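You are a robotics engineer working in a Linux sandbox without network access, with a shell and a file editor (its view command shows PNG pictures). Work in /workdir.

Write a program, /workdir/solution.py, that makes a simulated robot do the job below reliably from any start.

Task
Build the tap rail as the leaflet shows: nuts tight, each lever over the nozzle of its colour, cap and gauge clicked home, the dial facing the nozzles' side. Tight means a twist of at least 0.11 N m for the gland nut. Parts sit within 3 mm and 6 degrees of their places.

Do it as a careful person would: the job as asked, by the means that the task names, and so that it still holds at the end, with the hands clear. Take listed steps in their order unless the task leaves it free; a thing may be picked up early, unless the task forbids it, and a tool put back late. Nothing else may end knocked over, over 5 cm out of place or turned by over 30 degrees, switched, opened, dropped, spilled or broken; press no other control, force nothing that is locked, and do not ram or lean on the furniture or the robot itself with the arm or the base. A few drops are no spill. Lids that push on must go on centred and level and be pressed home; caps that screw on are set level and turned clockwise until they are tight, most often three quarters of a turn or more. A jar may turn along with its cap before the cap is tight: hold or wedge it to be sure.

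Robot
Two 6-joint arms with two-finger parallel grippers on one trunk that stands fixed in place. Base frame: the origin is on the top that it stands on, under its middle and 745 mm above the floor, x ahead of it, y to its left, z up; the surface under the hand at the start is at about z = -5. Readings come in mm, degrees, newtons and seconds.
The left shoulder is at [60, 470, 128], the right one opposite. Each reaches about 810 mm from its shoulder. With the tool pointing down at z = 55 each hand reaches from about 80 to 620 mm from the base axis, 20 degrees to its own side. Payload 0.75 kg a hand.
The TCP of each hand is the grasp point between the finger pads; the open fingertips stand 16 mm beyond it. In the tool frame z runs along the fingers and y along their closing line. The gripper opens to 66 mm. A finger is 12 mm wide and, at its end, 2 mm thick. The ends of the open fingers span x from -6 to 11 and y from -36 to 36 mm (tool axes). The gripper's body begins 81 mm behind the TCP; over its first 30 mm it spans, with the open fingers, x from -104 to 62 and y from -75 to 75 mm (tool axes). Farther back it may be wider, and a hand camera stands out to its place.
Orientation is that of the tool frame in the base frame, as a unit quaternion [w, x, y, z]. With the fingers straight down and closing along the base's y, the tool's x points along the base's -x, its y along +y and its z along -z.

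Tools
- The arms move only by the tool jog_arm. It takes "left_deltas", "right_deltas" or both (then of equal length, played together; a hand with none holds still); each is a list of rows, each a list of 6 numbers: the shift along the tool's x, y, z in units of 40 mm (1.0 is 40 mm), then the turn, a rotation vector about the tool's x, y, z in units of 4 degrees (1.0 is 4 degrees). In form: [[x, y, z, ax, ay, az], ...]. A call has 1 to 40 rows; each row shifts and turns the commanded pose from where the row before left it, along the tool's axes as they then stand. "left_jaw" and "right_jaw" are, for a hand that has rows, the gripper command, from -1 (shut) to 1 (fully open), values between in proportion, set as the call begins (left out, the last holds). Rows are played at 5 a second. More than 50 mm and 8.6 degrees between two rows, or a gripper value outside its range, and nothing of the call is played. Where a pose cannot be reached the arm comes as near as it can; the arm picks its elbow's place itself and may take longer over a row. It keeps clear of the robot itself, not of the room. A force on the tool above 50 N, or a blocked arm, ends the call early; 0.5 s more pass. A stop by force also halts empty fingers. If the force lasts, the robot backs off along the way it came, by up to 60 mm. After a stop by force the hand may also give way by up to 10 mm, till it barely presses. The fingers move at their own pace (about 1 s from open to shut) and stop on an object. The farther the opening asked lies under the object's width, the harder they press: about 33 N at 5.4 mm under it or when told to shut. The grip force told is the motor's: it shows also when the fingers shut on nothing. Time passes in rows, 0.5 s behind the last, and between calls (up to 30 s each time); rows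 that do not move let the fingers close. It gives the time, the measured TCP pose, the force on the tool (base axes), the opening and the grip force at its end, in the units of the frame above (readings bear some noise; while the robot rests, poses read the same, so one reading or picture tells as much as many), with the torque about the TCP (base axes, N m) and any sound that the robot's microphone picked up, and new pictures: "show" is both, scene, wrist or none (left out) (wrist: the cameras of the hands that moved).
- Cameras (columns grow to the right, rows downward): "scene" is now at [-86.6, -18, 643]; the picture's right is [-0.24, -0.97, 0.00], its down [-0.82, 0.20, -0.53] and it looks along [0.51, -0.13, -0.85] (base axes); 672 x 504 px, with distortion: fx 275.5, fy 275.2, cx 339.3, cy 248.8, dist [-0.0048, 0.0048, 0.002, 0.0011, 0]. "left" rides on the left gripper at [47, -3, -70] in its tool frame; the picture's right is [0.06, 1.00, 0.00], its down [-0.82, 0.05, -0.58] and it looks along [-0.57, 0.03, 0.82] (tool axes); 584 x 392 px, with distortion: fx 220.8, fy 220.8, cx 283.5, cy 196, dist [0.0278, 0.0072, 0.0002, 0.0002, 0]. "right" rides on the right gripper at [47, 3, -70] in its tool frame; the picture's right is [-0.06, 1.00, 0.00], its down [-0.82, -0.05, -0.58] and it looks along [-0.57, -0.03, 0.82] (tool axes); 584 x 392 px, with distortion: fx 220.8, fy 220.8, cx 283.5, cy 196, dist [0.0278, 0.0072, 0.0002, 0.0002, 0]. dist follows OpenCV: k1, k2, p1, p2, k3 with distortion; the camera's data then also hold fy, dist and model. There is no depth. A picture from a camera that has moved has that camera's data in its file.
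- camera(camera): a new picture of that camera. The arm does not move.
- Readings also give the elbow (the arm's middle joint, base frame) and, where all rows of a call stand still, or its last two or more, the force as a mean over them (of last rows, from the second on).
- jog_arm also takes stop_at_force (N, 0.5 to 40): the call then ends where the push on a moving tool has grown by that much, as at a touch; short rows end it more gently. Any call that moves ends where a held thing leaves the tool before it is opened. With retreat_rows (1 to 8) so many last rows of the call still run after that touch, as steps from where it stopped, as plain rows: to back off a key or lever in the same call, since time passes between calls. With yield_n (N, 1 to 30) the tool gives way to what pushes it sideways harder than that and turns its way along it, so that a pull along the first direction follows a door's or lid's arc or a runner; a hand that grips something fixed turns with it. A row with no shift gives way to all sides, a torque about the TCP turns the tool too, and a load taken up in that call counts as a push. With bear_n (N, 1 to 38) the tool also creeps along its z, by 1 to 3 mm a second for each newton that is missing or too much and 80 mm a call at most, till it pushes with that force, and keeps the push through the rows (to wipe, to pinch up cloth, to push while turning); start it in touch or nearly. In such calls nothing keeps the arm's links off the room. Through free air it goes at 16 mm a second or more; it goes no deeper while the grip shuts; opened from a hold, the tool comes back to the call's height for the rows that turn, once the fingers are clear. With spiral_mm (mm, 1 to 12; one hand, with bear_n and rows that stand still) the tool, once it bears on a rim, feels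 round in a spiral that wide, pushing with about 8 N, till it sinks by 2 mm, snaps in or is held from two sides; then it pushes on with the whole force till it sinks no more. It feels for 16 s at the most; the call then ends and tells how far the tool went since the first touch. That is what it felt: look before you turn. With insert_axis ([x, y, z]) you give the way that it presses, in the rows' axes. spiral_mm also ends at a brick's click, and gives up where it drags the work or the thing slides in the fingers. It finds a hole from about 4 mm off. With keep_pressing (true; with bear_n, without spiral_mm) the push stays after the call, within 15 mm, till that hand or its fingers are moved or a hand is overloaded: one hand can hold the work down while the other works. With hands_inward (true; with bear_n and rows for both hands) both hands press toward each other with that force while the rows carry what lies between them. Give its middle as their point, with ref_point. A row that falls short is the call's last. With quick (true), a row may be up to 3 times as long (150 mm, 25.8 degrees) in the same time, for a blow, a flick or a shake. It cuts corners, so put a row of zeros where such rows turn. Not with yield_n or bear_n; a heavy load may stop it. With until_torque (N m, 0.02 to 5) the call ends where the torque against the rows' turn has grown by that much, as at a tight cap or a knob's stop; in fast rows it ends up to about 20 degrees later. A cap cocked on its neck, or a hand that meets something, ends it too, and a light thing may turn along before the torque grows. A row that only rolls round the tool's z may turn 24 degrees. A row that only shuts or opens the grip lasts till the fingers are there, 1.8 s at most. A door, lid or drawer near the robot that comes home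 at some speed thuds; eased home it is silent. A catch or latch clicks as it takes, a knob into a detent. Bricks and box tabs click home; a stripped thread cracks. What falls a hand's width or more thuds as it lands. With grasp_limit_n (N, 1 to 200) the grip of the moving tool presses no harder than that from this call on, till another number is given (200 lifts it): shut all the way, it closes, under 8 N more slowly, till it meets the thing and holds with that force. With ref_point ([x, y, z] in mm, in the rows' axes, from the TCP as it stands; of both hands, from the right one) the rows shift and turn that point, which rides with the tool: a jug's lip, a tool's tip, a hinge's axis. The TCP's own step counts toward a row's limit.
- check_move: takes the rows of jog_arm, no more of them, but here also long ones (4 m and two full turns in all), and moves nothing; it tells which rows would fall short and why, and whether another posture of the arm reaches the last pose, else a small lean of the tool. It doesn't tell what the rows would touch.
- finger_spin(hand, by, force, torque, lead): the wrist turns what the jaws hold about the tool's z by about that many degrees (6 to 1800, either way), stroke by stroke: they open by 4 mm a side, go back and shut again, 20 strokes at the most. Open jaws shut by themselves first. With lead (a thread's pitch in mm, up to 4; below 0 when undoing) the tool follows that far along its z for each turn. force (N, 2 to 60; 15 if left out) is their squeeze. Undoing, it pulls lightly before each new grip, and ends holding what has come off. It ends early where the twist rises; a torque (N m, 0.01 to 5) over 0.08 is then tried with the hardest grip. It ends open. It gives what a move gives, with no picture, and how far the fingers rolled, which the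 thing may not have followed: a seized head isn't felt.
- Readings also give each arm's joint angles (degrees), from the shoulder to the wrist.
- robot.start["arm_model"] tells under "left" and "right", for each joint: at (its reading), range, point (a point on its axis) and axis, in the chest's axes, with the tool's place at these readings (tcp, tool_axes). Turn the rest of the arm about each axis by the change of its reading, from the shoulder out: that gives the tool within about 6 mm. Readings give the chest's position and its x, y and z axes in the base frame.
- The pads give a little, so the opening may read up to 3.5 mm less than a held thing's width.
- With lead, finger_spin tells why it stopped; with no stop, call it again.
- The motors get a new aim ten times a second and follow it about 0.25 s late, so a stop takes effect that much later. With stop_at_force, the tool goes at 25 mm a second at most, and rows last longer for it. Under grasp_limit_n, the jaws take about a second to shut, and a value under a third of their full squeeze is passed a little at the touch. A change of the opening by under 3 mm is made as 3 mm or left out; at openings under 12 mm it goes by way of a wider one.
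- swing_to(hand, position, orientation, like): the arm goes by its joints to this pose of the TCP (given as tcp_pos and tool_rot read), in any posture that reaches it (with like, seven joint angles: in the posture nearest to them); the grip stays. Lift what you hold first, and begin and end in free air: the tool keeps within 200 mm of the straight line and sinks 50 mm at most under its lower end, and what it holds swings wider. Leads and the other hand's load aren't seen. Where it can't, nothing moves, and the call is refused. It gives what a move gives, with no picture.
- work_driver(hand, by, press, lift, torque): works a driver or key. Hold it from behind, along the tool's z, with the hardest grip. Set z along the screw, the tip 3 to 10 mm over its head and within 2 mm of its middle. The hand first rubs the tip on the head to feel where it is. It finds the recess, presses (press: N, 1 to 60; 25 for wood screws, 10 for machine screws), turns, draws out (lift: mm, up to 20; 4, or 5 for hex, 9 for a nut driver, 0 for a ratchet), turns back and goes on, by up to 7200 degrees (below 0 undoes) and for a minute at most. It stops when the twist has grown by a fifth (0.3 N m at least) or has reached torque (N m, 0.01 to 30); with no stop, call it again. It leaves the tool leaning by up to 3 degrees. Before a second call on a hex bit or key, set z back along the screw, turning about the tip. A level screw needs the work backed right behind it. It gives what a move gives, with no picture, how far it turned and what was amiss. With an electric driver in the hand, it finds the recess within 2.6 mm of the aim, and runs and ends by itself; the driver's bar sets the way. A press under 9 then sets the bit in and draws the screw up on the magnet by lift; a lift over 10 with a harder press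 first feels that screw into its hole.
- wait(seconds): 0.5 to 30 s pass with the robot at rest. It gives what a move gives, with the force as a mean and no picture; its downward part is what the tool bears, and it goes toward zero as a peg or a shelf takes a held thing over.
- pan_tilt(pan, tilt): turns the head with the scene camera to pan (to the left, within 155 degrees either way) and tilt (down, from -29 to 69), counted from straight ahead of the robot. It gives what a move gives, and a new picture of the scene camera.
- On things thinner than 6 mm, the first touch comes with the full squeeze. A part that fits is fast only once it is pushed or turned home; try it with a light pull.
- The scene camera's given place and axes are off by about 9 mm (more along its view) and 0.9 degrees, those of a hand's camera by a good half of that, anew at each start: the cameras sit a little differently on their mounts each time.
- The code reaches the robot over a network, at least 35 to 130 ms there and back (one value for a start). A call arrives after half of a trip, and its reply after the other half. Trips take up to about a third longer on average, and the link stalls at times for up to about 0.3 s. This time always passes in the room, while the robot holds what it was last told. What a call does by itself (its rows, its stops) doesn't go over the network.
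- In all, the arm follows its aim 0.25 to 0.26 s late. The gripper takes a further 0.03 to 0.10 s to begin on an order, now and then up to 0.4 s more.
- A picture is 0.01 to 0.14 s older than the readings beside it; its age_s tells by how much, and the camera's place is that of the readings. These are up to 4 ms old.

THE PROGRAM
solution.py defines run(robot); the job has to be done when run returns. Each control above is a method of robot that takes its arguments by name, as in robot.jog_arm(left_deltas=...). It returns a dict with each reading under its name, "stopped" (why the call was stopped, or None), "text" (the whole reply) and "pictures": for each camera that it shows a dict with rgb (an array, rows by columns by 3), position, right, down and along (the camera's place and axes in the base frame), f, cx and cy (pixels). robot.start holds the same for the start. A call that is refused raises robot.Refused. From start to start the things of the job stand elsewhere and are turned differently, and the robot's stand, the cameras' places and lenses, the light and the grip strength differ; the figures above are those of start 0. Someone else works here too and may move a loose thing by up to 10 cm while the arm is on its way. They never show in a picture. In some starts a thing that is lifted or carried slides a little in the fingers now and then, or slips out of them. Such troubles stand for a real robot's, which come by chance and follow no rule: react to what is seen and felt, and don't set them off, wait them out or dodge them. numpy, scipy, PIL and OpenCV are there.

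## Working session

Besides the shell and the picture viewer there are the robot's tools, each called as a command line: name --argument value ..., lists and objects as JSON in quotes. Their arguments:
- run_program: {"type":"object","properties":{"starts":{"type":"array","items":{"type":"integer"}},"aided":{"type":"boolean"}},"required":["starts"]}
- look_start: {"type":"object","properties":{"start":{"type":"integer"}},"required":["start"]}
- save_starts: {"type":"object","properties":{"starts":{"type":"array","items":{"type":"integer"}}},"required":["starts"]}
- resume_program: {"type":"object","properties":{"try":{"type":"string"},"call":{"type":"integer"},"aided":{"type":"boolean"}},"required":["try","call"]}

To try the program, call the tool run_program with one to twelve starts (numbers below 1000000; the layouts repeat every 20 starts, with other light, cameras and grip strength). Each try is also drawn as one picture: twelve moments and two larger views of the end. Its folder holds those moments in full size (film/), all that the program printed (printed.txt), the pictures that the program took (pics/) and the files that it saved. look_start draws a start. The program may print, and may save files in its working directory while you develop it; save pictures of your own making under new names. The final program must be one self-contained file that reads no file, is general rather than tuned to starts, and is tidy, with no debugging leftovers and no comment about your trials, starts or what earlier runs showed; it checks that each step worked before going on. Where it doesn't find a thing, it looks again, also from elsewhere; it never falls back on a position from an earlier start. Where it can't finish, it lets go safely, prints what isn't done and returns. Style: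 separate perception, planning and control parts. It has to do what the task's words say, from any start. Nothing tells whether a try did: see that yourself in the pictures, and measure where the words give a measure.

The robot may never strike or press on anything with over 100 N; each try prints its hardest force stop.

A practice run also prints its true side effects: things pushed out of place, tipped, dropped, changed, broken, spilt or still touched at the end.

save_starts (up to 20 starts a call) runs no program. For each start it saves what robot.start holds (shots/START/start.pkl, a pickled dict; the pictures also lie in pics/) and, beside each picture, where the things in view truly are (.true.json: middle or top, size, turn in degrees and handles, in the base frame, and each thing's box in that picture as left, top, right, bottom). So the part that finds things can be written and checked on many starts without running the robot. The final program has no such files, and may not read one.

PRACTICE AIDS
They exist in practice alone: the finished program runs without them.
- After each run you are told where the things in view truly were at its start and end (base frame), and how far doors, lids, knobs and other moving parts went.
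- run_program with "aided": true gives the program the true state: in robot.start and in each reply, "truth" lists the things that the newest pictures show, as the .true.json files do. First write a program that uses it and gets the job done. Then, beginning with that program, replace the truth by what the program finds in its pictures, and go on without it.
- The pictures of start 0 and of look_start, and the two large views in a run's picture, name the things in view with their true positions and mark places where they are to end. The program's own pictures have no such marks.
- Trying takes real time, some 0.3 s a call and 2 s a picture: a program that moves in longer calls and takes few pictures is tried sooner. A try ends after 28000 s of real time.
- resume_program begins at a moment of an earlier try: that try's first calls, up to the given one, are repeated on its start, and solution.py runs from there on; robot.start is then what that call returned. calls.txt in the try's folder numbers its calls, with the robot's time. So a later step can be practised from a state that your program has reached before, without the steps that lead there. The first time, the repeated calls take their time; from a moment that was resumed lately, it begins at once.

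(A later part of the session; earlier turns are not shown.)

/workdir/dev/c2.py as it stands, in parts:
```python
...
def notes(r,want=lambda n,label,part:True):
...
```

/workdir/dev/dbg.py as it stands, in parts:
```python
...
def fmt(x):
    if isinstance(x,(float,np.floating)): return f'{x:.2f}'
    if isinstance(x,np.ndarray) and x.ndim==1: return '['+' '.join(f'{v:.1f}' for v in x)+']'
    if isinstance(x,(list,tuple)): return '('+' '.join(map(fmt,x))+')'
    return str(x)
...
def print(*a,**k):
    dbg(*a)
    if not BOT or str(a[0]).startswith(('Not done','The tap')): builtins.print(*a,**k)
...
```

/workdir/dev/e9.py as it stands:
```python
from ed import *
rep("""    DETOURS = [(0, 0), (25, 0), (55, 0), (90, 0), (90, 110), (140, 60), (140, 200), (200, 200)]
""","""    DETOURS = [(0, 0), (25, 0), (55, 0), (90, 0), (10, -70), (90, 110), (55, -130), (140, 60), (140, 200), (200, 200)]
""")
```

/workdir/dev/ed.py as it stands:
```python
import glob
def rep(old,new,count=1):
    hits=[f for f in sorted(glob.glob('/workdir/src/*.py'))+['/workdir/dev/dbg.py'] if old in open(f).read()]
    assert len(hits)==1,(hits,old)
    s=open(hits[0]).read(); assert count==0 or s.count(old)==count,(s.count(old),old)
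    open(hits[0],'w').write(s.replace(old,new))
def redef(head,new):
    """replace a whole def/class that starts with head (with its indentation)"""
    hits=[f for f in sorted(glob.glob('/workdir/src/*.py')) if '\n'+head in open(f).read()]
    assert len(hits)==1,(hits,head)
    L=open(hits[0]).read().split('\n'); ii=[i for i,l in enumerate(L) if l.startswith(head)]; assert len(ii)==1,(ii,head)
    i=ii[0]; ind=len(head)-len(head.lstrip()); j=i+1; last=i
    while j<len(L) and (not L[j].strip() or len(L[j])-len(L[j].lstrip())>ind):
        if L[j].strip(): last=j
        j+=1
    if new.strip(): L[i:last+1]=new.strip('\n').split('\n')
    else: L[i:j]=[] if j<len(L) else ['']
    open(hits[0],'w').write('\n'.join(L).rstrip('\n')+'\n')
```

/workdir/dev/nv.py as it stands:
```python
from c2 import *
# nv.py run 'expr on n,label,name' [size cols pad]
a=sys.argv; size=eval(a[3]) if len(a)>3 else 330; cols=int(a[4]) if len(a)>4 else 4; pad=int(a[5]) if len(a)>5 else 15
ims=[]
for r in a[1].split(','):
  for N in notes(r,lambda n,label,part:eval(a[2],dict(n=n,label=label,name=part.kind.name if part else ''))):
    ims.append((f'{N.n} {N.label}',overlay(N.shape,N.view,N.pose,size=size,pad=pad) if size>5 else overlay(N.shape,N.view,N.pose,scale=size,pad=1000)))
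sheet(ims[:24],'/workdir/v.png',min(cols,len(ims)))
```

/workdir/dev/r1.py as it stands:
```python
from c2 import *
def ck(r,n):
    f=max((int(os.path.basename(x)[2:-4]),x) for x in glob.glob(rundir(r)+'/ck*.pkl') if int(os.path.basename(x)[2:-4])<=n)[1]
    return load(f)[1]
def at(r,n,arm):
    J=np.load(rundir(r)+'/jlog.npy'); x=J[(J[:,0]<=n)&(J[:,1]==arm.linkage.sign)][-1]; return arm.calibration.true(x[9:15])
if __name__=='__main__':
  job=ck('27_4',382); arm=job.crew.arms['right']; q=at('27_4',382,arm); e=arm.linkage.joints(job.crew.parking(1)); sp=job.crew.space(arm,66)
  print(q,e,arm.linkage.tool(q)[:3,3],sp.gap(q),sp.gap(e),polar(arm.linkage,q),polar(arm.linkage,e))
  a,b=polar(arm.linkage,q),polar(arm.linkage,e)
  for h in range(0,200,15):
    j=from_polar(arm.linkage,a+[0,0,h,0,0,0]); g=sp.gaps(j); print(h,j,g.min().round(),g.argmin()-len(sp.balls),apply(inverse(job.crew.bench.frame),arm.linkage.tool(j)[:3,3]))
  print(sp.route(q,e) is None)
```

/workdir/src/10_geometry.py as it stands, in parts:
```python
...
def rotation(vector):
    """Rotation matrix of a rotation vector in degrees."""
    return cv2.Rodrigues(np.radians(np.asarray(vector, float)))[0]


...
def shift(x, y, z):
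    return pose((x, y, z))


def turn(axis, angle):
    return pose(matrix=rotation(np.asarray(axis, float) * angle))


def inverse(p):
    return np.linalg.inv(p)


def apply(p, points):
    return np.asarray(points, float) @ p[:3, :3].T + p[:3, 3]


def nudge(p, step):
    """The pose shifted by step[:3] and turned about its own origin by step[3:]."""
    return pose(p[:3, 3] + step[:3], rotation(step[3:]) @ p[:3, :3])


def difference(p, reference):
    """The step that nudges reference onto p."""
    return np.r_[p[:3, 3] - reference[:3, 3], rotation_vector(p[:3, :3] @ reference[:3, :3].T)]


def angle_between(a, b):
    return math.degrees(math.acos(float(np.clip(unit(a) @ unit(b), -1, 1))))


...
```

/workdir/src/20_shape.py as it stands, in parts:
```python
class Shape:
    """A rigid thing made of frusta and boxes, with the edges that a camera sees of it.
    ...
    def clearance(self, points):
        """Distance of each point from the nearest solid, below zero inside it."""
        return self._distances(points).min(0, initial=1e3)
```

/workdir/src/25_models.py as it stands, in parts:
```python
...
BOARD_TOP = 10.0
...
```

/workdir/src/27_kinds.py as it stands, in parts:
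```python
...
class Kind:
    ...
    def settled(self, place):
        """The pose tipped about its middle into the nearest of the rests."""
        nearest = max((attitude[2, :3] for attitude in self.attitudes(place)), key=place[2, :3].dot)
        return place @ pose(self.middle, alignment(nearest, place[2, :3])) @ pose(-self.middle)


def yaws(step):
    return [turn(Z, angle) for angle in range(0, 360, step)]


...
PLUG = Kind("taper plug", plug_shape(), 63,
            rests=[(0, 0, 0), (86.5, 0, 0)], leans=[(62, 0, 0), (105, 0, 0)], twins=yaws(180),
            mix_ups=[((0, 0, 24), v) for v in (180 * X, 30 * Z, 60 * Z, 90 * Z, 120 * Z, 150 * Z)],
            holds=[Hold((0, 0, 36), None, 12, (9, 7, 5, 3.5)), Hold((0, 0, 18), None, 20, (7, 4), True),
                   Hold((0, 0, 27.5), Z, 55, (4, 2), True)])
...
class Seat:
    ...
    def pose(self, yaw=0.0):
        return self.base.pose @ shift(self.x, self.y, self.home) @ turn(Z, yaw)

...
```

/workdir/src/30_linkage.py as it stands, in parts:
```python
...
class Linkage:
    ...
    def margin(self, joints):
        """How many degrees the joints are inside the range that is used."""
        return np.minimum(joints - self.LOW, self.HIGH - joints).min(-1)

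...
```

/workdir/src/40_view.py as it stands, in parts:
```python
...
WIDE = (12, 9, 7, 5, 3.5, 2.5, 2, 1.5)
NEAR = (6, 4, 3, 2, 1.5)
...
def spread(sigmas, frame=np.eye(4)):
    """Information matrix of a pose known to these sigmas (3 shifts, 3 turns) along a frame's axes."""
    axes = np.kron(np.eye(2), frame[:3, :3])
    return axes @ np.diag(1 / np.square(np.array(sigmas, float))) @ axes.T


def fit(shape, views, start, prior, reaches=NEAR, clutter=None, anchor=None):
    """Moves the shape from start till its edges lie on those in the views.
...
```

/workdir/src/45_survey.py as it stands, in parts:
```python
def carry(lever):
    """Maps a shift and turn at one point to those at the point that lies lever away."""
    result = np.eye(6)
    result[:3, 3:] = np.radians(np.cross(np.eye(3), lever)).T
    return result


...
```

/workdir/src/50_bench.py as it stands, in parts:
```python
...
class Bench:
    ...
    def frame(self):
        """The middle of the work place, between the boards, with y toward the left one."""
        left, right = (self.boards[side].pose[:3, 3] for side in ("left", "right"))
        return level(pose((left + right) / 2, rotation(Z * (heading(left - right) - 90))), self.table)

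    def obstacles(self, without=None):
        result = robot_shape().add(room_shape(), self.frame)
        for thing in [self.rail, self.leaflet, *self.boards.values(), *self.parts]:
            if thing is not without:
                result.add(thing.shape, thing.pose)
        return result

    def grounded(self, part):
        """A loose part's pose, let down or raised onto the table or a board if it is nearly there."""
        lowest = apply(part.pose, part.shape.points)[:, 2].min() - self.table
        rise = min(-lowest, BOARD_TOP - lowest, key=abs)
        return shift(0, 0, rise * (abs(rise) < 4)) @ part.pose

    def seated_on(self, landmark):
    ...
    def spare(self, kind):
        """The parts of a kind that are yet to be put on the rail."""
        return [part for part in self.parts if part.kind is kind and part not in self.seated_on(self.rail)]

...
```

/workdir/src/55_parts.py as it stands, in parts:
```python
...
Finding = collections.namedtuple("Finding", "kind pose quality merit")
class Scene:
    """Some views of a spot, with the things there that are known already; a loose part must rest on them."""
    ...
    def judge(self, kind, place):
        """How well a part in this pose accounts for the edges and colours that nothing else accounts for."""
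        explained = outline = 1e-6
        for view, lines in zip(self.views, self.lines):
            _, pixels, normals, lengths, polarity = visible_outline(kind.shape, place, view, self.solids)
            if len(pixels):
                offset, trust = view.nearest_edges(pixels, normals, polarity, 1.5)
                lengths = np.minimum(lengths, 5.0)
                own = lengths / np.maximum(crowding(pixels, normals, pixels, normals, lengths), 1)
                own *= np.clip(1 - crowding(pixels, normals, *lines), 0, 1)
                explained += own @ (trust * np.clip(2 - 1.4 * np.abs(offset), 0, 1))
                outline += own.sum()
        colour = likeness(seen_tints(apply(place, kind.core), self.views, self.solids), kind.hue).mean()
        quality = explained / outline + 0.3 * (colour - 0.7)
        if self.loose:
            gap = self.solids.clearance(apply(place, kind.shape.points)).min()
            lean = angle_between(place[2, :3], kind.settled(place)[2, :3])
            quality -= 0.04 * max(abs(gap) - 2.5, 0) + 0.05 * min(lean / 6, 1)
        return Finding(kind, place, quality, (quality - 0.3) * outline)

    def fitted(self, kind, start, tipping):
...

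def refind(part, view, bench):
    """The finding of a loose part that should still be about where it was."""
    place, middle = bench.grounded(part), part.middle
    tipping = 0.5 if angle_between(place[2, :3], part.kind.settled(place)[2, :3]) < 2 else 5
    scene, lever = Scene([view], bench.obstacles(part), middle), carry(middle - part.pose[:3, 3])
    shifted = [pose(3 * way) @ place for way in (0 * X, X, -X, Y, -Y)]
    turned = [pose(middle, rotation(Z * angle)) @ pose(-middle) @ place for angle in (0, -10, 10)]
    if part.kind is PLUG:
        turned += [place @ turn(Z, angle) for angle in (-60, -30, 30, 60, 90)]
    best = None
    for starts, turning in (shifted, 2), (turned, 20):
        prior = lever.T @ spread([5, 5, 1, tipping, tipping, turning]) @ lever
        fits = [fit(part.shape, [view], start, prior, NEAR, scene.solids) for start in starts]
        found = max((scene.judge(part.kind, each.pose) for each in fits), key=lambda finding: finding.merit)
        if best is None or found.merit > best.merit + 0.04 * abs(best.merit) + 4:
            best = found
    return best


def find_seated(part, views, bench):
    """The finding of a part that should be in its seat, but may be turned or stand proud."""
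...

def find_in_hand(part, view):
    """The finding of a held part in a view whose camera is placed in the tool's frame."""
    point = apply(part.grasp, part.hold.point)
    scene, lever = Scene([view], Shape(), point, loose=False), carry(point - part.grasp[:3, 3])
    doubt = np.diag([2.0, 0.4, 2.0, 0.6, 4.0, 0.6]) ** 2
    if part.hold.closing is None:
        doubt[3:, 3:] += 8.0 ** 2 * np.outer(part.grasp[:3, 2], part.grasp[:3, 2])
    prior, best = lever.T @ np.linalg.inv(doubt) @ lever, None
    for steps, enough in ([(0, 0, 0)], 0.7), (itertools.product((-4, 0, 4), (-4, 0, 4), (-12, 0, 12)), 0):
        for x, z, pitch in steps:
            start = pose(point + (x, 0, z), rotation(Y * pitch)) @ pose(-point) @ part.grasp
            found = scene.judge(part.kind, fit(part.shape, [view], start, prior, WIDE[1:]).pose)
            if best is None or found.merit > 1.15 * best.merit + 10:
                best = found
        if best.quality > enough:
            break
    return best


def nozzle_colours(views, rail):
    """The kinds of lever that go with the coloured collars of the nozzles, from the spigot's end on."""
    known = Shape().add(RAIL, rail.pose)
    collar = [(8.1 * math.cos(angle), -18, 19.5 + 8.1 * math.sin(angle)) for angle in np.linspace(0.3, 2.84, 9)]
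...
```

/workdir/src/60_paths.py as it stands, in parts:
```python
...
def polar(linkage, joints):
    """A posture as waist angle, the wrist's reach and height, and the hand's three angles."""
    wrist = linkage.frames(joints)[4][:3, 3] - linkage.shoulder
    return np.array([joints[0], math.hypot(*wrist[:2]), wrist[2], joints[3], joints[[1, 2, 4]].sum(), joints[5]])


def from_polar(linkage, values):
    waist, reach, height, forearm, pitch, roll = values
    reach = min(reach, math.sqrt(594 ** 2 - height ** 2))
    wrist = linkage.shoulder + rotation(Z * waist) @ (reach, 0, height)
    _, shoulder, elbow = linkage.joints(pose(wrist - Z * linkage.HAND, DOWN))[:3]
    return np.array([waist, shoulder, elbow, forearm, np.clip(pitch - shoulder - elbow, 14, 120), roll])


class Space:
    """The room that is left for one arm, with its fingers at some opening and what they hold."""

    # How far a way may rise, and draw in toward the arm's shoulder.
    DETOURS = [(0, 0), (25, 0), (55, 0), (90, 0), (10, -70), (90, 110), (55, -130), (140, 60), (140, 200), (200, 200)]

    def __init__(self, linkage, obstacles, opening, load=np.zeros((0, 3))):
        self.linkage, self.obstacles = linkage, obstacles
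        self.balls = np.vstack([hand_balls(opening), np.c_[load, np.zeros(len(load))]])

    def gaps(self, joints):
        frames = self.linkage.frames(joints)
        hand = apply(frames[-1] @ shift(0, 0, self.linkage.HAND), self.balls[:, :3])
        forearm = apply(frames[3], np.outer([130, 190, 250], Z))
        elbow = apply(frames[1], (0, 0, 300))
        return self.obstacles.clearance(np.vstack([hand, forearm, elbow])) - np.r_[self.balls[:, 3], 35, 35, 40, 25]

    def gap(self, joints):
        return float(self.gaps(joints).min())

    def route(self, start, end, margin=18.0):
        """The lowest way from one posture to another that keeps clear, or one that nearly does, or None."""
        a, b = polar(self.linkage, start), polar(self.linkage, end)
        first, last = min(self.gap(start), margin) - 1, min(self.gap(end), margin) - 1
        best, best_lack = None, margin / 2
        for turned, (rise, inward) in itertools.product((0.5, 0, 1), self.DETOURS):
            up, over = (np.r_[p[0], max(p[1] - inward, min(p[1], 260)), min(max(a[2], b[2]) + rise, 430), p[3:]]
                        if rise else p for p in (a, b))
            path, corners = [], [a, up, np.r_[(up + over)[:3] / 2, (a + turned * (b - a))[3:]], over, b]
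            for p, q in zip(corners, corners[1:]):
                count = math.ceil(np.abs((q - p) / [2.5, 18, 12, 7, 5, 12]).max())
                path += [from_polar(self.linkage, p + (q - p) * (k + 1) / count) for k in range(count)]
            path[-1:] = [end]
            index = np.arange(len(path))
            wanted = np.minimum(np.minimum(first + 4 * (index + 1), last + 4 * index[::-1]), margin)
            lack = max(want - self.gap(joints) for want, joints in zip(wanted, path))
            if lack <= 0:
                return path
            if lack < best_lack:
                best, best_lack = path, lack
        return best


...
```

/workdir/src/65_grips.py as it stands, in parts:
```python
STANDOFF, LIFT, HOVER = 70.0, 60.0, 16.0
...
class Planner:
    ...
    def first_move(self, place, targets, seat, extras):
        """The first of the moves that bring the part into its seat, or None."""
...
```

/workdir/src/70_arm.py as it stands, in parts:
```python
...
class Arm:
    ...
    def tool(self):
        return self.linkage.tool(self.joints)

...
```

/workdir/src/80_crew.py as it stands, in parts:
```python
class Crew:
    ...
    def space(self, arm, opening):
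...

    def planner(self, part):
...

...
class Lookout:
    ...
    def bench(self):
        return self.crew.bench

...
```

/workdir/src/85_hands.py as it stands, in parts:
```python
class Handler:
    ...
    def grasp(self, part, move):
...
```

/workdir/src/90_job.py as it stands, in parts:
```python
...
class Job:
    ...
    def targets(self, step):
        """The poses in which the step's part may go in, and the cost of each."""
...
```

```bash
cd /workdir/dev && cat > e10.py <<'E'
from ed import *
rep("""    DETOURS = [(0, 0), (25, 0), (55, 0), (90, 0), (10, -70), (90, 110), (55, -130), (140, 60), (140, 200), (200, 200)]
""","""    DETOURS = [(0, 0), (25, 0), (55, 0), (90, 0), (90, 110), (140, 60), (140, 200), (200, 200)]
""")
redef("    def route(",'''
    def detours(self, a, b):
        """The corners of ways between two polar postures: the usual ones, the lowest first, then some at random."""
        for turned, (rise, inward) in itertools.product((0.5, 0, 1), self.DETOURS):
            up, over = (np.r_[p[0], max(p[1] - inward, min(p[1], 260)), max(a[2], b[2]) + rise, p[3:]]
                        if rise else p for p in (a, b))
            yield [a, up, np.r_[(up + over)[:3] / 2, (a + turned * (b - a))[3:]], over, b]
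        chance = np.random.default_rng(0)
        for size in np.linspace(0.4, 1.5, 200):
            steps = size * chance.uniform([-15, -80, 0, 0, -15, 0], [15, 110, 100, 0, 15, 0], (3, 6))
            yield [a, *(steps + [a, (a + b) / 2, b]), b]

    def route(self, start, end, margin=18.0):
        """A way from one posture to another that keeps clear, or one that nearly does, or None."""
        first, last = min(self.gap(start), margin) - 1, min(self.gap(end), margin) - 1
        best, best_lack = None, margin / 2
        for corners in self.detours(polar(self.linkage, start), polar(self.linkage, end)):
            path = []
            for p, q in zip(corners, corners[1:]):
                count = math.ceil(np.abs((q - p) / [2.5, 18, 12, 7, 5, 12]).max())
                path += [from_polar(self.linkage, p + (q - p) * (k + 1) / count) for k in range(count)]
            path[-1:] = [end]
            index, lack = np.arange(len(path)), 0.0
            wanted = np.minimum(np.minimum(first + 4 * (index + 1), last + 4 * index[::-1]), margin)
            for want, joints in zip(wanted, path):
                lack = max(lack, want - self.gap(joints))
                if lack >= best_lack:
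                    break
            if lack < best_lack:
                best, best_lack = path, lack - 1
            if best_lack <= 0:
                break
        return best
''')
rep("""    reach = min(reach, math.sqrt(594 ** 2 - height ** 2))
""","""    height = min(height, 430)
    reach = np.clip(reach, 140, math.sqrt(594 ** 2 - height ** 2))
""")
E
PYTHONPATH=. python3 e10.py; cat > r3.py <<'E'
from r1 import *
for r,n in ('31_65',584),('31_65',400),('31_67',335):
    job=ck(r,n); b=job.crew.bench
    step=[s for s in job.steps if s not in job.done][0]; T,E=job.targets(step)
    g=b.spare(step.seat.kind)[0]; m=job.crew.planner(g).first_move(g.pose,T,step.seat,E)
    arm=job.crew.arms[m.side]; q=at(r,n,arm); e=arm.linkage.joints(g.pose@m.tool@shift(0,0,-STANDOFF))
    if n==335: e=arm.linkage.joints(shift(0,0,LIFT)@m.target@m.tool); arm.load=g; g.grasp=inverse(m.tool)
    sp=job.crew.space(arm,66)
    t=time.time(); p=sp.route(q,e); print(sp.gap(q),sp.gap(e),sp.gaps(e).argmin()-len(sp.balls),time.time()-t,p and [round(sp.gap(j)) for j in p],p and arm.linkage.margin(np.array(p)).min())
E
python r3.py
```

```text
18.67931239421614 4.883366159152388 3 0.258167028427124 [25, 31, 36, 34, 32, 30, 28, 27, 26, 25, 25, 25, 23, 22, 20, 19, 19, 19, 19, 20, 22, 24, 26, 29, 33, 38, 27, 16, 5] 4.701861517854027
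7.969985218739453 1.4890371865200223 3 0.32996082305908203 [19, 29, 39, 36, 34, 32, 31, 30, 30, 30, 31, 28, 25, 23, 21, 19, 18, 17, 17, 17, 18, 19, 14, 9, 5, 1] 14.510781660679456
61.189279636835096 15.115982029382579 -50 0.25821781158447266 [63, 65, 61, 67, 67, 66, 65, 64, 64, 64, 63, 55, 49, 43, 37, 33, 31, 32, 34, 39, 46, 34, 23, 15] 24.456080994669932
```

```bash
cd /workdir/dev && cat > S <<'E'
#!/bin/sh
# S run start from to [drop pattern]
awk -v a=$3 -v b=$4 '$1>=a && $1<=b' /workdir/runs/$(printf %03d $1)_start$2/log.txt | grep -v "${5:-END\| low }" | cut -c1-190
E
chmod +x S; ./S 31 61 448 482; echo; ./S 31 61 535 604 "END\| low \|hop"; grep hop ../runs/031_start61/log.txt | awk '$1>535 && $1<604 {printf "%s:%s ",$1,$4}'
```

```text
448 locate yellow lever q 0.81 190 [-0.5 -1.7 0.1 -0.1 -0.2 0.4] yaw120 tilt0 T[4.8 0.4 3.7] yaw120 tilt0
454 reached err [0.8 1.0 -0.3 0.2 -0.1 -0.1] F [0.1 2.0 2.7] T -0.01 w 36.20 roll -126
456 in hand yellow lever q 0.54 84 [0.1 0.2 0.3 -0.0 -0.1 0.3] yaw120 tilt0 T[4.9 -1.5 2.9] yaw120 tilt0
457 in hand yellow lever q 0.67 131 [-0.5 -0.1 1.0 0.0 2.2 0.2] yaw-17 tilt2 T[5.0 -1.3 3.3] yaw-17 tilt0
457 base s 0.69 2126 [0.2 0.2 0.4 -0.3 -0.0 0.1]
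458 in hand yellow lever q 0.64 120 [0.1 -0.1 -0.0 -0.0 0.3 0.1] yaw-16 tilt0 T[5.1 -0.8 3.5] yaw-16 tilt2
458 base s 0.70 2167 [-0.0 -0.1 0.6 -0.4 -0.0 -0.0]
464 hop 0 0.51
469 inspect yellow lever q 0.85 136 [-0.4 -1.0 -0.0 5.2 -0.1 -0.6] yaw-19 tilt5 T[5.7 0.2 4.0] yaw-19 tilt5
471 inspect yellow lever q 0.84 297 [-0.1 -0.1 0.1 0.1 0.2 0.3] yaw-19 tilt5 T[5.6 0.3 3.9] yaw-19 tilt5
471 sits yellow lever [0.3 0.3 0.8 4.8 1.8 -0.3]
471 ===== blue lever over its nozzle real 1017 cpu 113 sim 917.8
472 base s 0.67 1858 [0.2 0.0 0.4 -0.3 0.1 0.1]
472 inspect taper plug q 0.76 65 [0.2 -0.2 0.2 0.1 -0.8 0.8] yaw-22 tilt1 T[4.8 -0.2 3.7] yaw-19 tilt0
472 sits taper plug [-0.1 -0.2 -0.0 0.6 -0.3 -2.5]
472 MOVE blue lever [390.5 -267.3 14.4] right hold (0 0 7) tilts 17 0 open 35.90 to [329.6 -68.4 67.8] seat cost 1.96 cpu 114
473 locate blue lever q 0.71 118 [2.8 -3.1 -0.6 -1.4 -3.3 -0.3] yaw-60 tilt20 T[2.2 1.4 4.0] yaw-59 tilt0
474 locate blue lever q 0.52 80 [-1.1 -0.2 -0.5 0.2 4.6 -2.6] yaw-61 tilt18 T[3.1 0.9 3.2] yaw-59 tilt0
478 reached err [-1.0 0.1 -0.1 -0.4 0.0 -0.1] F [-0.6 0.5 0.8] T 0.06 w 35.90 roll 21
480 CHANGED pressure gauge [327.0 -438.0 21.0] 129.00 90 -> [325.0 -445.0 21.0] 128.00 90
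480 CHANGED tap rail parts board [363.0 -351.0 12.0] -89.00 0 -> [363.0 -359.0 12.0] -91.00 0
480 in hand blue lever q 0.36 23 [2.7 -0.6 -5.8 -0.4 3.7 -0.3] yaw-61 tilt18 T[5.6 -1.8 -3.9] yaw-59 tilt0
481 in hand blue lever q 0.33 12 [2.2 0.4 5.8 -0.1 14.4 0.3] yaw-22 tilt14 T[4.6 -0.3 -1.9] yaw-18 tilt18
481 base s 0.67 1821 [0.1 -0.1 0.4 -0.2 0.1 0.0]
482 in hand blue lever q 0.37 26 [0.0 0.1 -0.1 -0.5 -0.8 0.1] yaw-21 tilt1 T[5.5 0.5 -2.3] yaw-13 tilt25
482 base s 0.66 1731 [0.1 0.1 0.7 -0.3 0.1 -0.0]

539 in hand blue lever q 0.39 33 [0.2 0.1 -0.0 -0.5 1.1 0.5] yaw-22 tilt2 T[5.4 -0.3 -1.9] yaw-15 tilt23
539 base s 0.66 1780 [0.4 -0.3 0.7 -0.3 0.1 -0.0]
566 in hand blue lever q 0.41 43 [-0.5 0.1 0.1 -0.4 -2.3 0.2] yaw-22 tilt3 T[5.5 0.0 -1.0] yaw-16 tilt23
566 base s 0.67 1710 [-0.2 0.1 0.8 -0.3 0.2 0.0]
601 blue lever over its nozzle: the blue lever doesn't go into its seat
601 SETBACK insert < set_in < bring < advance < do
538:13.68 545:13.19 550:13.49 556:13.69 565:14.15 574:13.28 585:6.09 592:5.91 601:5.91 
```

```bash
cd /workdir/dev && grep -B1 "found blue" ../runs/031_start61/log.txt | cut -c1-200; python nv.py 31_61 '"blue" in name and (label=="found" or 473<=n<=482)' 300 3
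```

```text
27 identify [389.4 -272.2 -3.5] ((tap 0.18 -83) (gla 0.30 -1) (blu 0.72 321) (bla 0.22 -29) (pre -0.15 -220))
27 found blue lever q 0.72 321 [404.9 -260.9 8.0] yaw-59 tilt17 T[4.6 -1.4 2.6] yaw-59 tilt0
```

View /workdir/v.png

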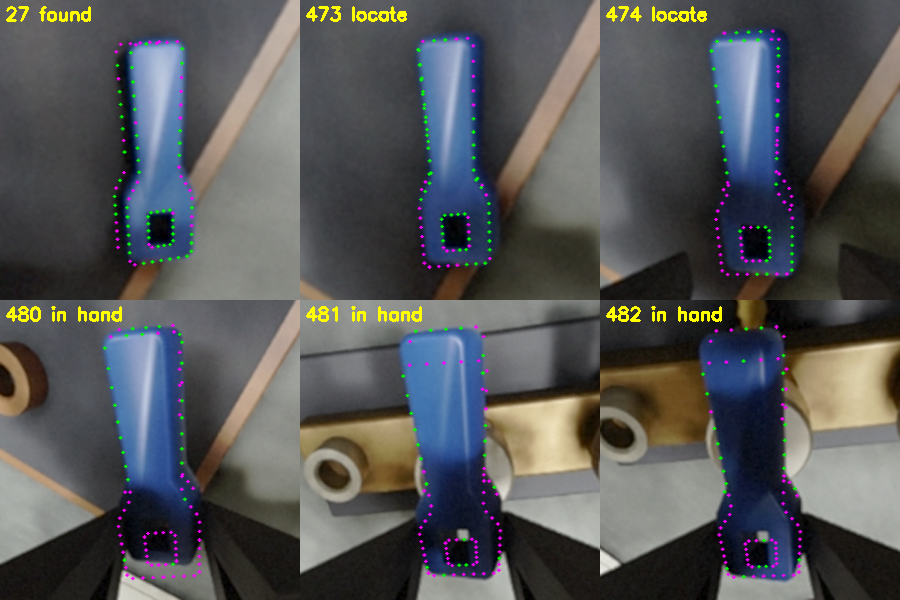

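```bash
cd /workdir/dev && cat > s1.py <<'E'
from r1 import *
import re
def gain(solids,kind,place,ang=10):
    pts=apply(place,kind.shape.points); c=apply(place,kind.core).mean(0)
    g=[solids.clearance((pts-c)@rotation(yaw[:3,0]*ang).T+c).min() for yaw in yaws(30)]
    return max(g)-solids.clearance(pts).min()
for d in sorted(glob.glob('/workdir/runs/03[01]_*'))+sorted(glob.glob('/workdir/runs/029_*')):
    r=os.path.basename(d).replace('_start','_')
    try: job=ck(r,min(int(os.path.basename(x)[2:-4]) for x in glob.glob(d+'/ck*.pkl')))
    except Exception as e: continue
    L=[l for l in open(d+'/log.txt') if ' found ' in l]
    for p in job.crew.bench.parts:
        lean=angle_between(p.pose[2,:3],p.kind.settled(p.pose)[2,:3])
        if lean>4:
            l=[x for x in L if fmt(p.pose[:3,3]) in x]
            print(r,p.kind.name,round(lean),round(gain(job.crew.bench.obstacles(p),p.kind,p.pose),1),l and ' '.join(re.findall(r'q [\d.]+|tilt\d+',l[0])))
E
python s1.py
```

```text
030_16 blue lever 17 -0.0 q 0.77 tilt17 tilt19
030_16 pressure gauge 16 -1.8 q 0.71 tilt85 tilt85
030_16 gland nut 26 -0.6 q 0.82 tilt26 tilt27
030_17 blanking cap 8 0.8 q 0.63 tilt8 tilt0
030_19 gland nut 27 -0.3 q 0.79 tilt27 tilt26
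030_40 yellow lever 19 -0.3 q 0.89 tilt19 tilt20
030_43 pressure gauge 18 1.0 q 0.64 tilt82 tilt81
030_43 yellow lever 15 -0.1 q 0.90 tilt15 tilt16
030_46 taper plug 24 0.9 q 0.57 tilt63 tilt62
030_46 gland nut 29 -0.1 q 0.63 tilt29 tilt30
030_46 gland nut 20 -0.5 q 0.56 tilt20 tilt21
031_59 gland nut 27 -0.9 q 0.80 tilt27 tilt26
031_61 blue lever 17 1.0 q 0.72 tilt17 tilt0
031_61 gland nut 29 -0.1 q 0.68 tilt29 tilt28
031_62 blue lever 15 -0.3 q 0.76 tilt15 tilt15
031_62 gland nut 25 -0.9 q 0.76 tilt25 tilt26
031_62 gland nut 20 0.5 q 0.80 tilt20 tilt23
031_65 pressure gauge 12 0.6 q 0.62 tilt100 tilt100
031_65 gland nut 30 -0.5 q 0.80 tilt30 tilt29
031_66 gland nut 30 -0.2 q 0.68 tilt30 tilt30
031_66 gland nut 35 0.3 q 0.77 tilt35 tilt34
031_67 yellow lever 18 -0.1 q 0.87 tilt18 tilt19
031_67 gland nut 25 -0.8 q 0.68 tilt25 tilt25
031_68 red lever 16 0.3 q 0.78 tilt16 tilt17
031_68 blue lever 7 0.1 q 0.85 tilt7 tilt0
031_68 gland nut 22 -1.2 q 0.72 tilt22 tilt23
```

```bash
cd /workdir/dev && cat > e11.py <<'E'
from ed import *
rep("""        if self.loose:
            gap = self.solids.clearance(apply(place, kind.shape.points)).min()
            lean = angle_between(place[2, :3], kind.settled(place)[2, :3])
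            quality -= 0.04 * max(abs(gap) - 2.5, 0) + 0.05 * min(lean / 6, 1)
        return Finding(kind, place, quality, (quality - 0.3) * outline)
""","""        quality -= self.unrest(kind, place) if self.loose else 0
        return Finding(kind, place, quality, (quality - 0.3) * outline)

    def unrest(self, kind, place):
        \"\"\"How unlikely it is that a part lies so: sunk in or afloat, leaning, or free to topple.\"\"\"
        middle = apply(place, kind.core).mean(0)
        points = apply(place, kind.shape.points) - middle
        gap = self.solids.clearance(middle + points).min()
        lean = angle_between(place[2, :3], kind.settled(place)[2, :3])
        tips = [rotation(10 * yaw[:3, 0]) for yaw in yaws(45) if lean > 5]
        fall = max((self.solids.clearance(middle + points @ tip).min() - gap for tip in tips), default=0)
        return 0.04 * max(abs(gap) - 2.5, 0) + 0.045 * min(lean / 6, 1) + 0.1 * np.clip(fall - 0.3, 0, 0.6)
""")
redef("def refind(",'''
def refind(part, view, bench):
    """The finding of a loose part that should still be about where it was."""
    kind, middle = part.kind, part.middle
    place, flat = bench.grounded(kind, part.pose), bench.grounded(kind, kind.settled(part.pose))
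    tipping = 0.5 if angle_between(place[2, :3], flat[2, :3]) < 2 else 5
    scene, lever = Scene([view], bench.obstacles(part), middle), carry(middle - part.pose[:3, 3])
    shifts = np.array([pose(3 * way) for way in (0 * X, X, -X, Y, -Y)])
    turned = [pose(middle, rotation(Z * angle)) @ pose(-middle) @ place for angle in (0, -10, 10)]
    if kind is PLUG:
        turned += [place @ turn(Z, angle) for angle in (-60, -30, 30, 60, 90)]
    best = None
    for starts, tip, spin in (shifts @ place, tipping, 2), (turned, tipping, 20), (shifts @ flat, 0.5, 2):
        prior = lever.T @ spread([5, 5, 1, tip, tip, spin]) @ lever
        fits = [fit(part.shape, [view], start, prior, NEAR, scene.solids) for start in starts]
        found = max((scene.judge(kind, each.pose) for each in fits), key=lambda finding: finding.merit)
        if best is None or found.merit > best.merit + 0.04 * abs(best.merit) + 4:
            best = found
    return best
''')
rep("""    def grounded(self, part):
        \"\"\"A loose part's pose, let down or raised onto the table or a board if it is nearly there.\"\"\"
        lowest = apply(part.pose, part.shape.points)[:, 2].min() - self.table
        rise = min(-lowest, BOARD_TOP - lowest, key=abs)
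        return shift(0, 0, rise * (abs(rise) < 4)) @ part.pose
""","""    def grounded(self, kind, place):
        \"\"\"A loose part's pose, let down or raised onto the table or a board if it is nearly there.\"\"\"
        lowest = apply(place, kind.shape.points)[:, 2].min() - self.table
        rise = min(-lowest, BOARD_TOP - lowest, key=abs)
        return shift(0, 0, rise * (abs(rise) < 4)) @ place
""")
redef("def find_in_hand(",'''
def find_in_hand(part, view):
    """The finding of a held part in a view whose camera is placed in the tool's frame."""
    point = apply(part.grasp, part.hold.point)
    scene, lever = Scene([view], Shape(), point, loose=False), carry(point - part.grasp[:3, 3])
    doubt = np.diag([2.0, 0.4, 2.0, 0.6, 4.0, 0.6]) ** 2
    if part.hold.closing is None:
        doubt[3:, 3:] += 8.0 ** 2 * np.outer(part.grasp[:3, 2], part.grasp[:3, 2])
    slides, best = (-4, 0, 4), None
    slid = itertools.product(slides, [0], slides, [0], (-12, 0, 12), [0])
    cocked = itertools.product(slides, [0], slides, (-20, 20), (-15, 0, 15), [0])
    for steps, looseness, enough in ([[0] * 6], 0, 0.7), (slid, 0, 0.48), (cocked, 5, 0):
        prior = lever.T @ np.linalg.inv(doubt + np.diag([0, 0, 0, looseness, 0, looseness]) ** 2) @ lever
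        for step in steps:
            start = nudge(pose(point), step) @ pose(-point) @ part.grasp
            found = scene.judge(part.kind, fit(part.shape, [view], start, prior, WIDE[1:]).pose)
            if best is None or found.merit > 1.15 * best.merit + 10 + 4 * looseness:
                best = found
        if best.quality > enough:
            break
    return best
''')
E
PYTHONPATH=. python3 e11.py; cat > s2.py <<'E'
from r1 import *
job=ck('31_61',472); b=job.crew.bench
for nt in notes('31_61',lambda n,l,p:p is not None and 'blue' in p.kind.name and (473<=n<=482 or n in(539,566))):
    if nt.label=='locate':
        p=[x for x in b.parts if x.kind is nt.part.kind][0]; p.pose=nt.old; f=refind(p,nt.view,b); print(nt.n,f.quality,f.merit,angle_between(f.pose[:3,2],Z))
    else:
        t=time.time(); f=find_in_hand(nt.part,nt.view); print(nt.n,f.quality,f.merit,difference(f.pose,nt.old),time.time()-t)
E
python s2.py
```

```text
473 0.8129112512260708 182.26211240776863 0.31655840574502014
474 0.7511018022527355 187.75985157936213 0.4222503117343829
480 0.5436260438147869 100.7346408721625 [ -0.35   2.27   4.42 -18.02   2.66  -1.82] 0.5039799213409424
481 0.5510386652788563 102.71312083382028 [ -1.07   2.64   6.89 -17.5   -4.85  -1.36] 0.5149755477905273
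482 0.572729334888684 111.14504258267954 [ -3.54   2.29   1.53 -17.48 -19.14   0.53] 0.5098621845245361
539 0.588503083963824 108.75073626986428 [ -3.1    1.84   1.09 -14.78 -17.37   1.28] 0.5069756507873535
566 0.6248520560360231 121.06153779243627 [ -3.2    1.64   1.05 -13.7  -18.71   1.24] 0.5043368339538574
```

```bash
cd /workdir/dev && H(){ grep hop ../runs/031_start$1/log.txt | awk -v a=$2 -v b=$3 '$1>=a && $1<=b {printf "%s:%s ",$1,$4}'; echo; }; n=$(grep "===== pressure" ../runs/031_start62/log.txt | head -1| cut -d' ' -f1); ./S 31 62 $n 760 "END\| low \|hop\|press [0-9]\|lever\|cap" | cut -c1-160; H 62 $n 770
```

```text
545 base s 0.68 582 [-0.9 0.3 0.1 0.1 -0.2 -0.1]
545 ===== pressure gauge, clicked home real 1119 cpu 113 sim 977.7
545 MOVE pressure gauge [282.9 -168.1 7.2] right hold (0 0 51.50) tilts 0 0 open 64.50 to [196.8 -238.8 12.6] table cost 12.94 cpu 114
548 locate pressure gauge q 0.78 216 [-1.4 -0.7 0.7 0.4 -0.1 0.0] yaw149 tilt90 T[-5.1 -1.1 7.2] yaw150 tilt90
549 locate pressure gauge q 0.89 293 [-1.0 -0.5 3.8 0.5 0.2 -0.0] yaw149 tilt89 T[-4.1 -0.6 3.2] yaw150 tilt90
552 reached err [0.1 -0.6 0.0 0.0 -0.2 -0.2] F [0.9 0.3 2.6] T -0.03 w 64.70 roll -6
554 in hand pressure gauge q 0.82 300 [0.4 -0.1 -4.4 -1.2 2.3 0.1] yaw149 tilt91 T[-3.0 -0.7 1.1] yaw149 tilt90
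555 in hand pressure gauge q 0.81 291 [-0.0 0.0 0.1 -0.7 0.1 0.3] yaw-150 tilt90 T[-3.5 -0.5 0.4] yaw-150 tilt89
563 locate pressure gauge q 0.71 193 [0.3 0.8 -0.7 -0.8 -0.3 0.7] yaw-149 tilt91 T[-3.6 -0.9 3.1] yaw-149 tilt90
563 MOVE pressure gauge [172.2 -195.9 12.2] right hold (0 0 51.50) tilts 41 50 open 64.50 to [149.6 19.6 21.4] seat cost 10.22 cpu 115
564 locate pressure gauge q 0.84 226 [0.1 -1.1 3.4 -0.0 0.0 0.1] yaw-149 tilt91 T[-3.6 0.2 -0.4] yaw-149 tilt90
565 locate pressure gauge q 0.80 228 [-0.1 -0.5 -0.4 -0.0 -0.1 -0.2] yaw-149 tilt91 T[-3.6 0.7 0.1] yaw-149 tilt90
570 reached err [0.6 -0.5 -2.0 -0.1 -0.7 -0.2] F [-1.4 -0.1 1.4] T -0.08 w 65.10 roll 154
572 in hand pressure gauge q 0.71 182 [-1.6 -0.5 -0.1 -0.2 -0.6 0.1] yaw-150 tilt91 T[-3.2 1.0 -0.4] yaw-149 tilt90
574 in hand pressure gauge q 0.72 181 [0.5 -0.2 1.9 -0.1 0.9 0.2] yaw-159 tilt1 T[-2.0 -0.5 2.6] yaw-159 tilt4
575 in hand pressure gauge q 0.73 188 [-0.1 -0.0 -0.2 0.0 -0.2 0.1] yaw-159 tilt1 T[-2.1 -0.6 2.4] yaw-159 tilt4
585 in hand pressure gauge q 0.77 212 [-1.4 0.2 -1.2 -0.1 -2.1 -0.1] yaw-159 tilt2 T[-2.1 0.2 2.6] yaw-159 tilt5
607 in hand pressure gauge q 0.83 245 [-0.9 0.3 -5.0 -0.0 -3.9 0.4] yaw-159 tilt4 T[-1.8 -0.1 0.6] yaw-158 tilt8
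634 in hand pressure gauge q 0.83 253 [-4.4 0.2 -2.3 0.0 -5.5 -0.2] yaw-158 tilt6 T[-1.0 0.1 1.0] yaw-157 tilt10
664 in hand pressure gauge q 0.83 258 [-1.2 -0.0 -2.6 -0.5 -2.6 0.2] yaw-159 tilt4 T[-0.9 0.2 0.9] yaw-158 tilt11
695 pressure gauge, clicked home: the pressure gauge doesn't go into its seat
695 SETBACK insert < set_in < bring < advance < do
699 in hand pressure gauge q 0.75 225 [-2.1 -0.1 -5.3 -0.2 -6.5 0.1] yaw0 tilt96 T[-5.3 -0.9 1.9] yaw10 tilt98
705 locate pressure gauge q 0.83 209 [-10.0 -3.5 -3.0 -0.6 0.2 10.4] yaw10 tilt89 T[-4.5 -1.9 4.3] yaw9 tilt90
705 MOVE pressure gauge [335.4 -18.5 1.2] right hold (0 0 51.50) tilts 39 50 open 64.50 to [149.7 20.0 21.4] seat cost 10.42 cpu 118
706 locate pressure gauge q 0.59 125 [0.5 0.2 -2.2 -0.4 -0.5 -0.9] yaw9 tilt89 T[-4.4 -2.0 6.2] yaw9 tilt90
707 locate pressure gauge q 0.51 95 [-0.4 -0.7 0.2 0.8 0.0 -0.0] yaw9 tilt90 T[-4.0 -1.3 6.5] yaw9 tilt90
713 reached err [-1.3 0.2 -1.4 -0.5 0.9 0.4] F [-2.4 -3.9 7.3] T 0.01 w 64.00 roll 85
715 in hand pressure gauge q 0.69 160 [0.2 -0.1 -1.4 -0.2 0.6 0.0] yaw9 tilt90 T[-3.3 -1.2 4.5] yaw9 tilt90
717 in hand pressure gauge q 0.91 257 [-0.1 0.0 0.3 0.1 -1.0 0.1] yaw-159 tilt1 T[-3.2 -2.7 1.0] yaw-159 tilt1
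718 in hand pressure gauge q 0.92 258 [-0.0 -0.0 0.0 0.1 -0.0 0.1] yaw-159 tilt0 T[-3.3 -2.9 0.7] yaw-159 tilt1
725 in hand pressure gauge q 0.88 232 [1.0 0.3 -2.0 -0.1 2.0 0.1] yaw-159 tilt2 T[-3.1 -2.1 0.7] yaw-159 tilt4
739 inspect pressure gauge q 0.97 248 [-0.7 -0.2 -1.1 0.5 0.3 1.4] yaw-158 tilt0 T[-3.6 -0.9 1.7] yaw-158 tilt0
739 sits pressure gauge [0.1 -0.5 -0.4 -0.2 -0.0 1.3]
743 base s 0.68 1586 [-0.5 0.6 0.0 0.5 -0.3 0.0]
743 locate pressure gauge q 0.74 181 [0.6 -1.1 -0.2 -0.7 -0.3 -0.0] yaw-158 tilt1 T[-3.5 -0.9 1.9] yaw-158 tilt0
744 base s 0.68 1356 [0.2 0.1 0.2 0.5 -0.3 -0.0]
744 locate pressure gauge q 0.70 222 [-0.3 0.6 -0.6 0.8 0.3 -0.2] yaw-158 tilt0 T[-3.6 -1.1 2.5] yaw-158 tilt0
747 reached err [0.3 -0.2 -0.3 0.2 -0.0 -0.1] F [-0.9 0.3 2.1] T -0.02 w 64.40 roll -11
749 in hand pressure gauge q 0.53 145 [-1.7 -0.0 0.1 0.0 -0.9 -0.1] yaw-158 tilt1 T[-3.6 0.5 3.5] yaw-158 tilt0
754   ! jog_arm heard: snap
757 base s 0.67 1615 [-0.2 -0.2 0.2 0.5 -0.3 0.1]
757 inspect pressure gauge q 0.76 192 [-0.6 1.3 1.7 -0.5 0.4 -0.2] yaw-159 tilt1 T[-3.6 0.0 2.0] yaw-159 tilt0
757 sits pressure gauge [-0.1 0.6 -1.6 0.6 -0.2 0.0]
584:13.54 591:12.94 601:12.70 606:12.49 610:17.71 615:17.53 624:17.46 633:17.70 642:14.70 648:14.69 654:14.72 663:14.10 673:13.71 679:13.52 686:13.63 695:13.77 724:12.68 736:-0.46 
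```

```bash
cd /workdir/dev && python nv.py 31_62 '"gauge" in name and n in (565,572,574,575,607,664,715,717)' 330 4 40
```

```text
(no output)
```

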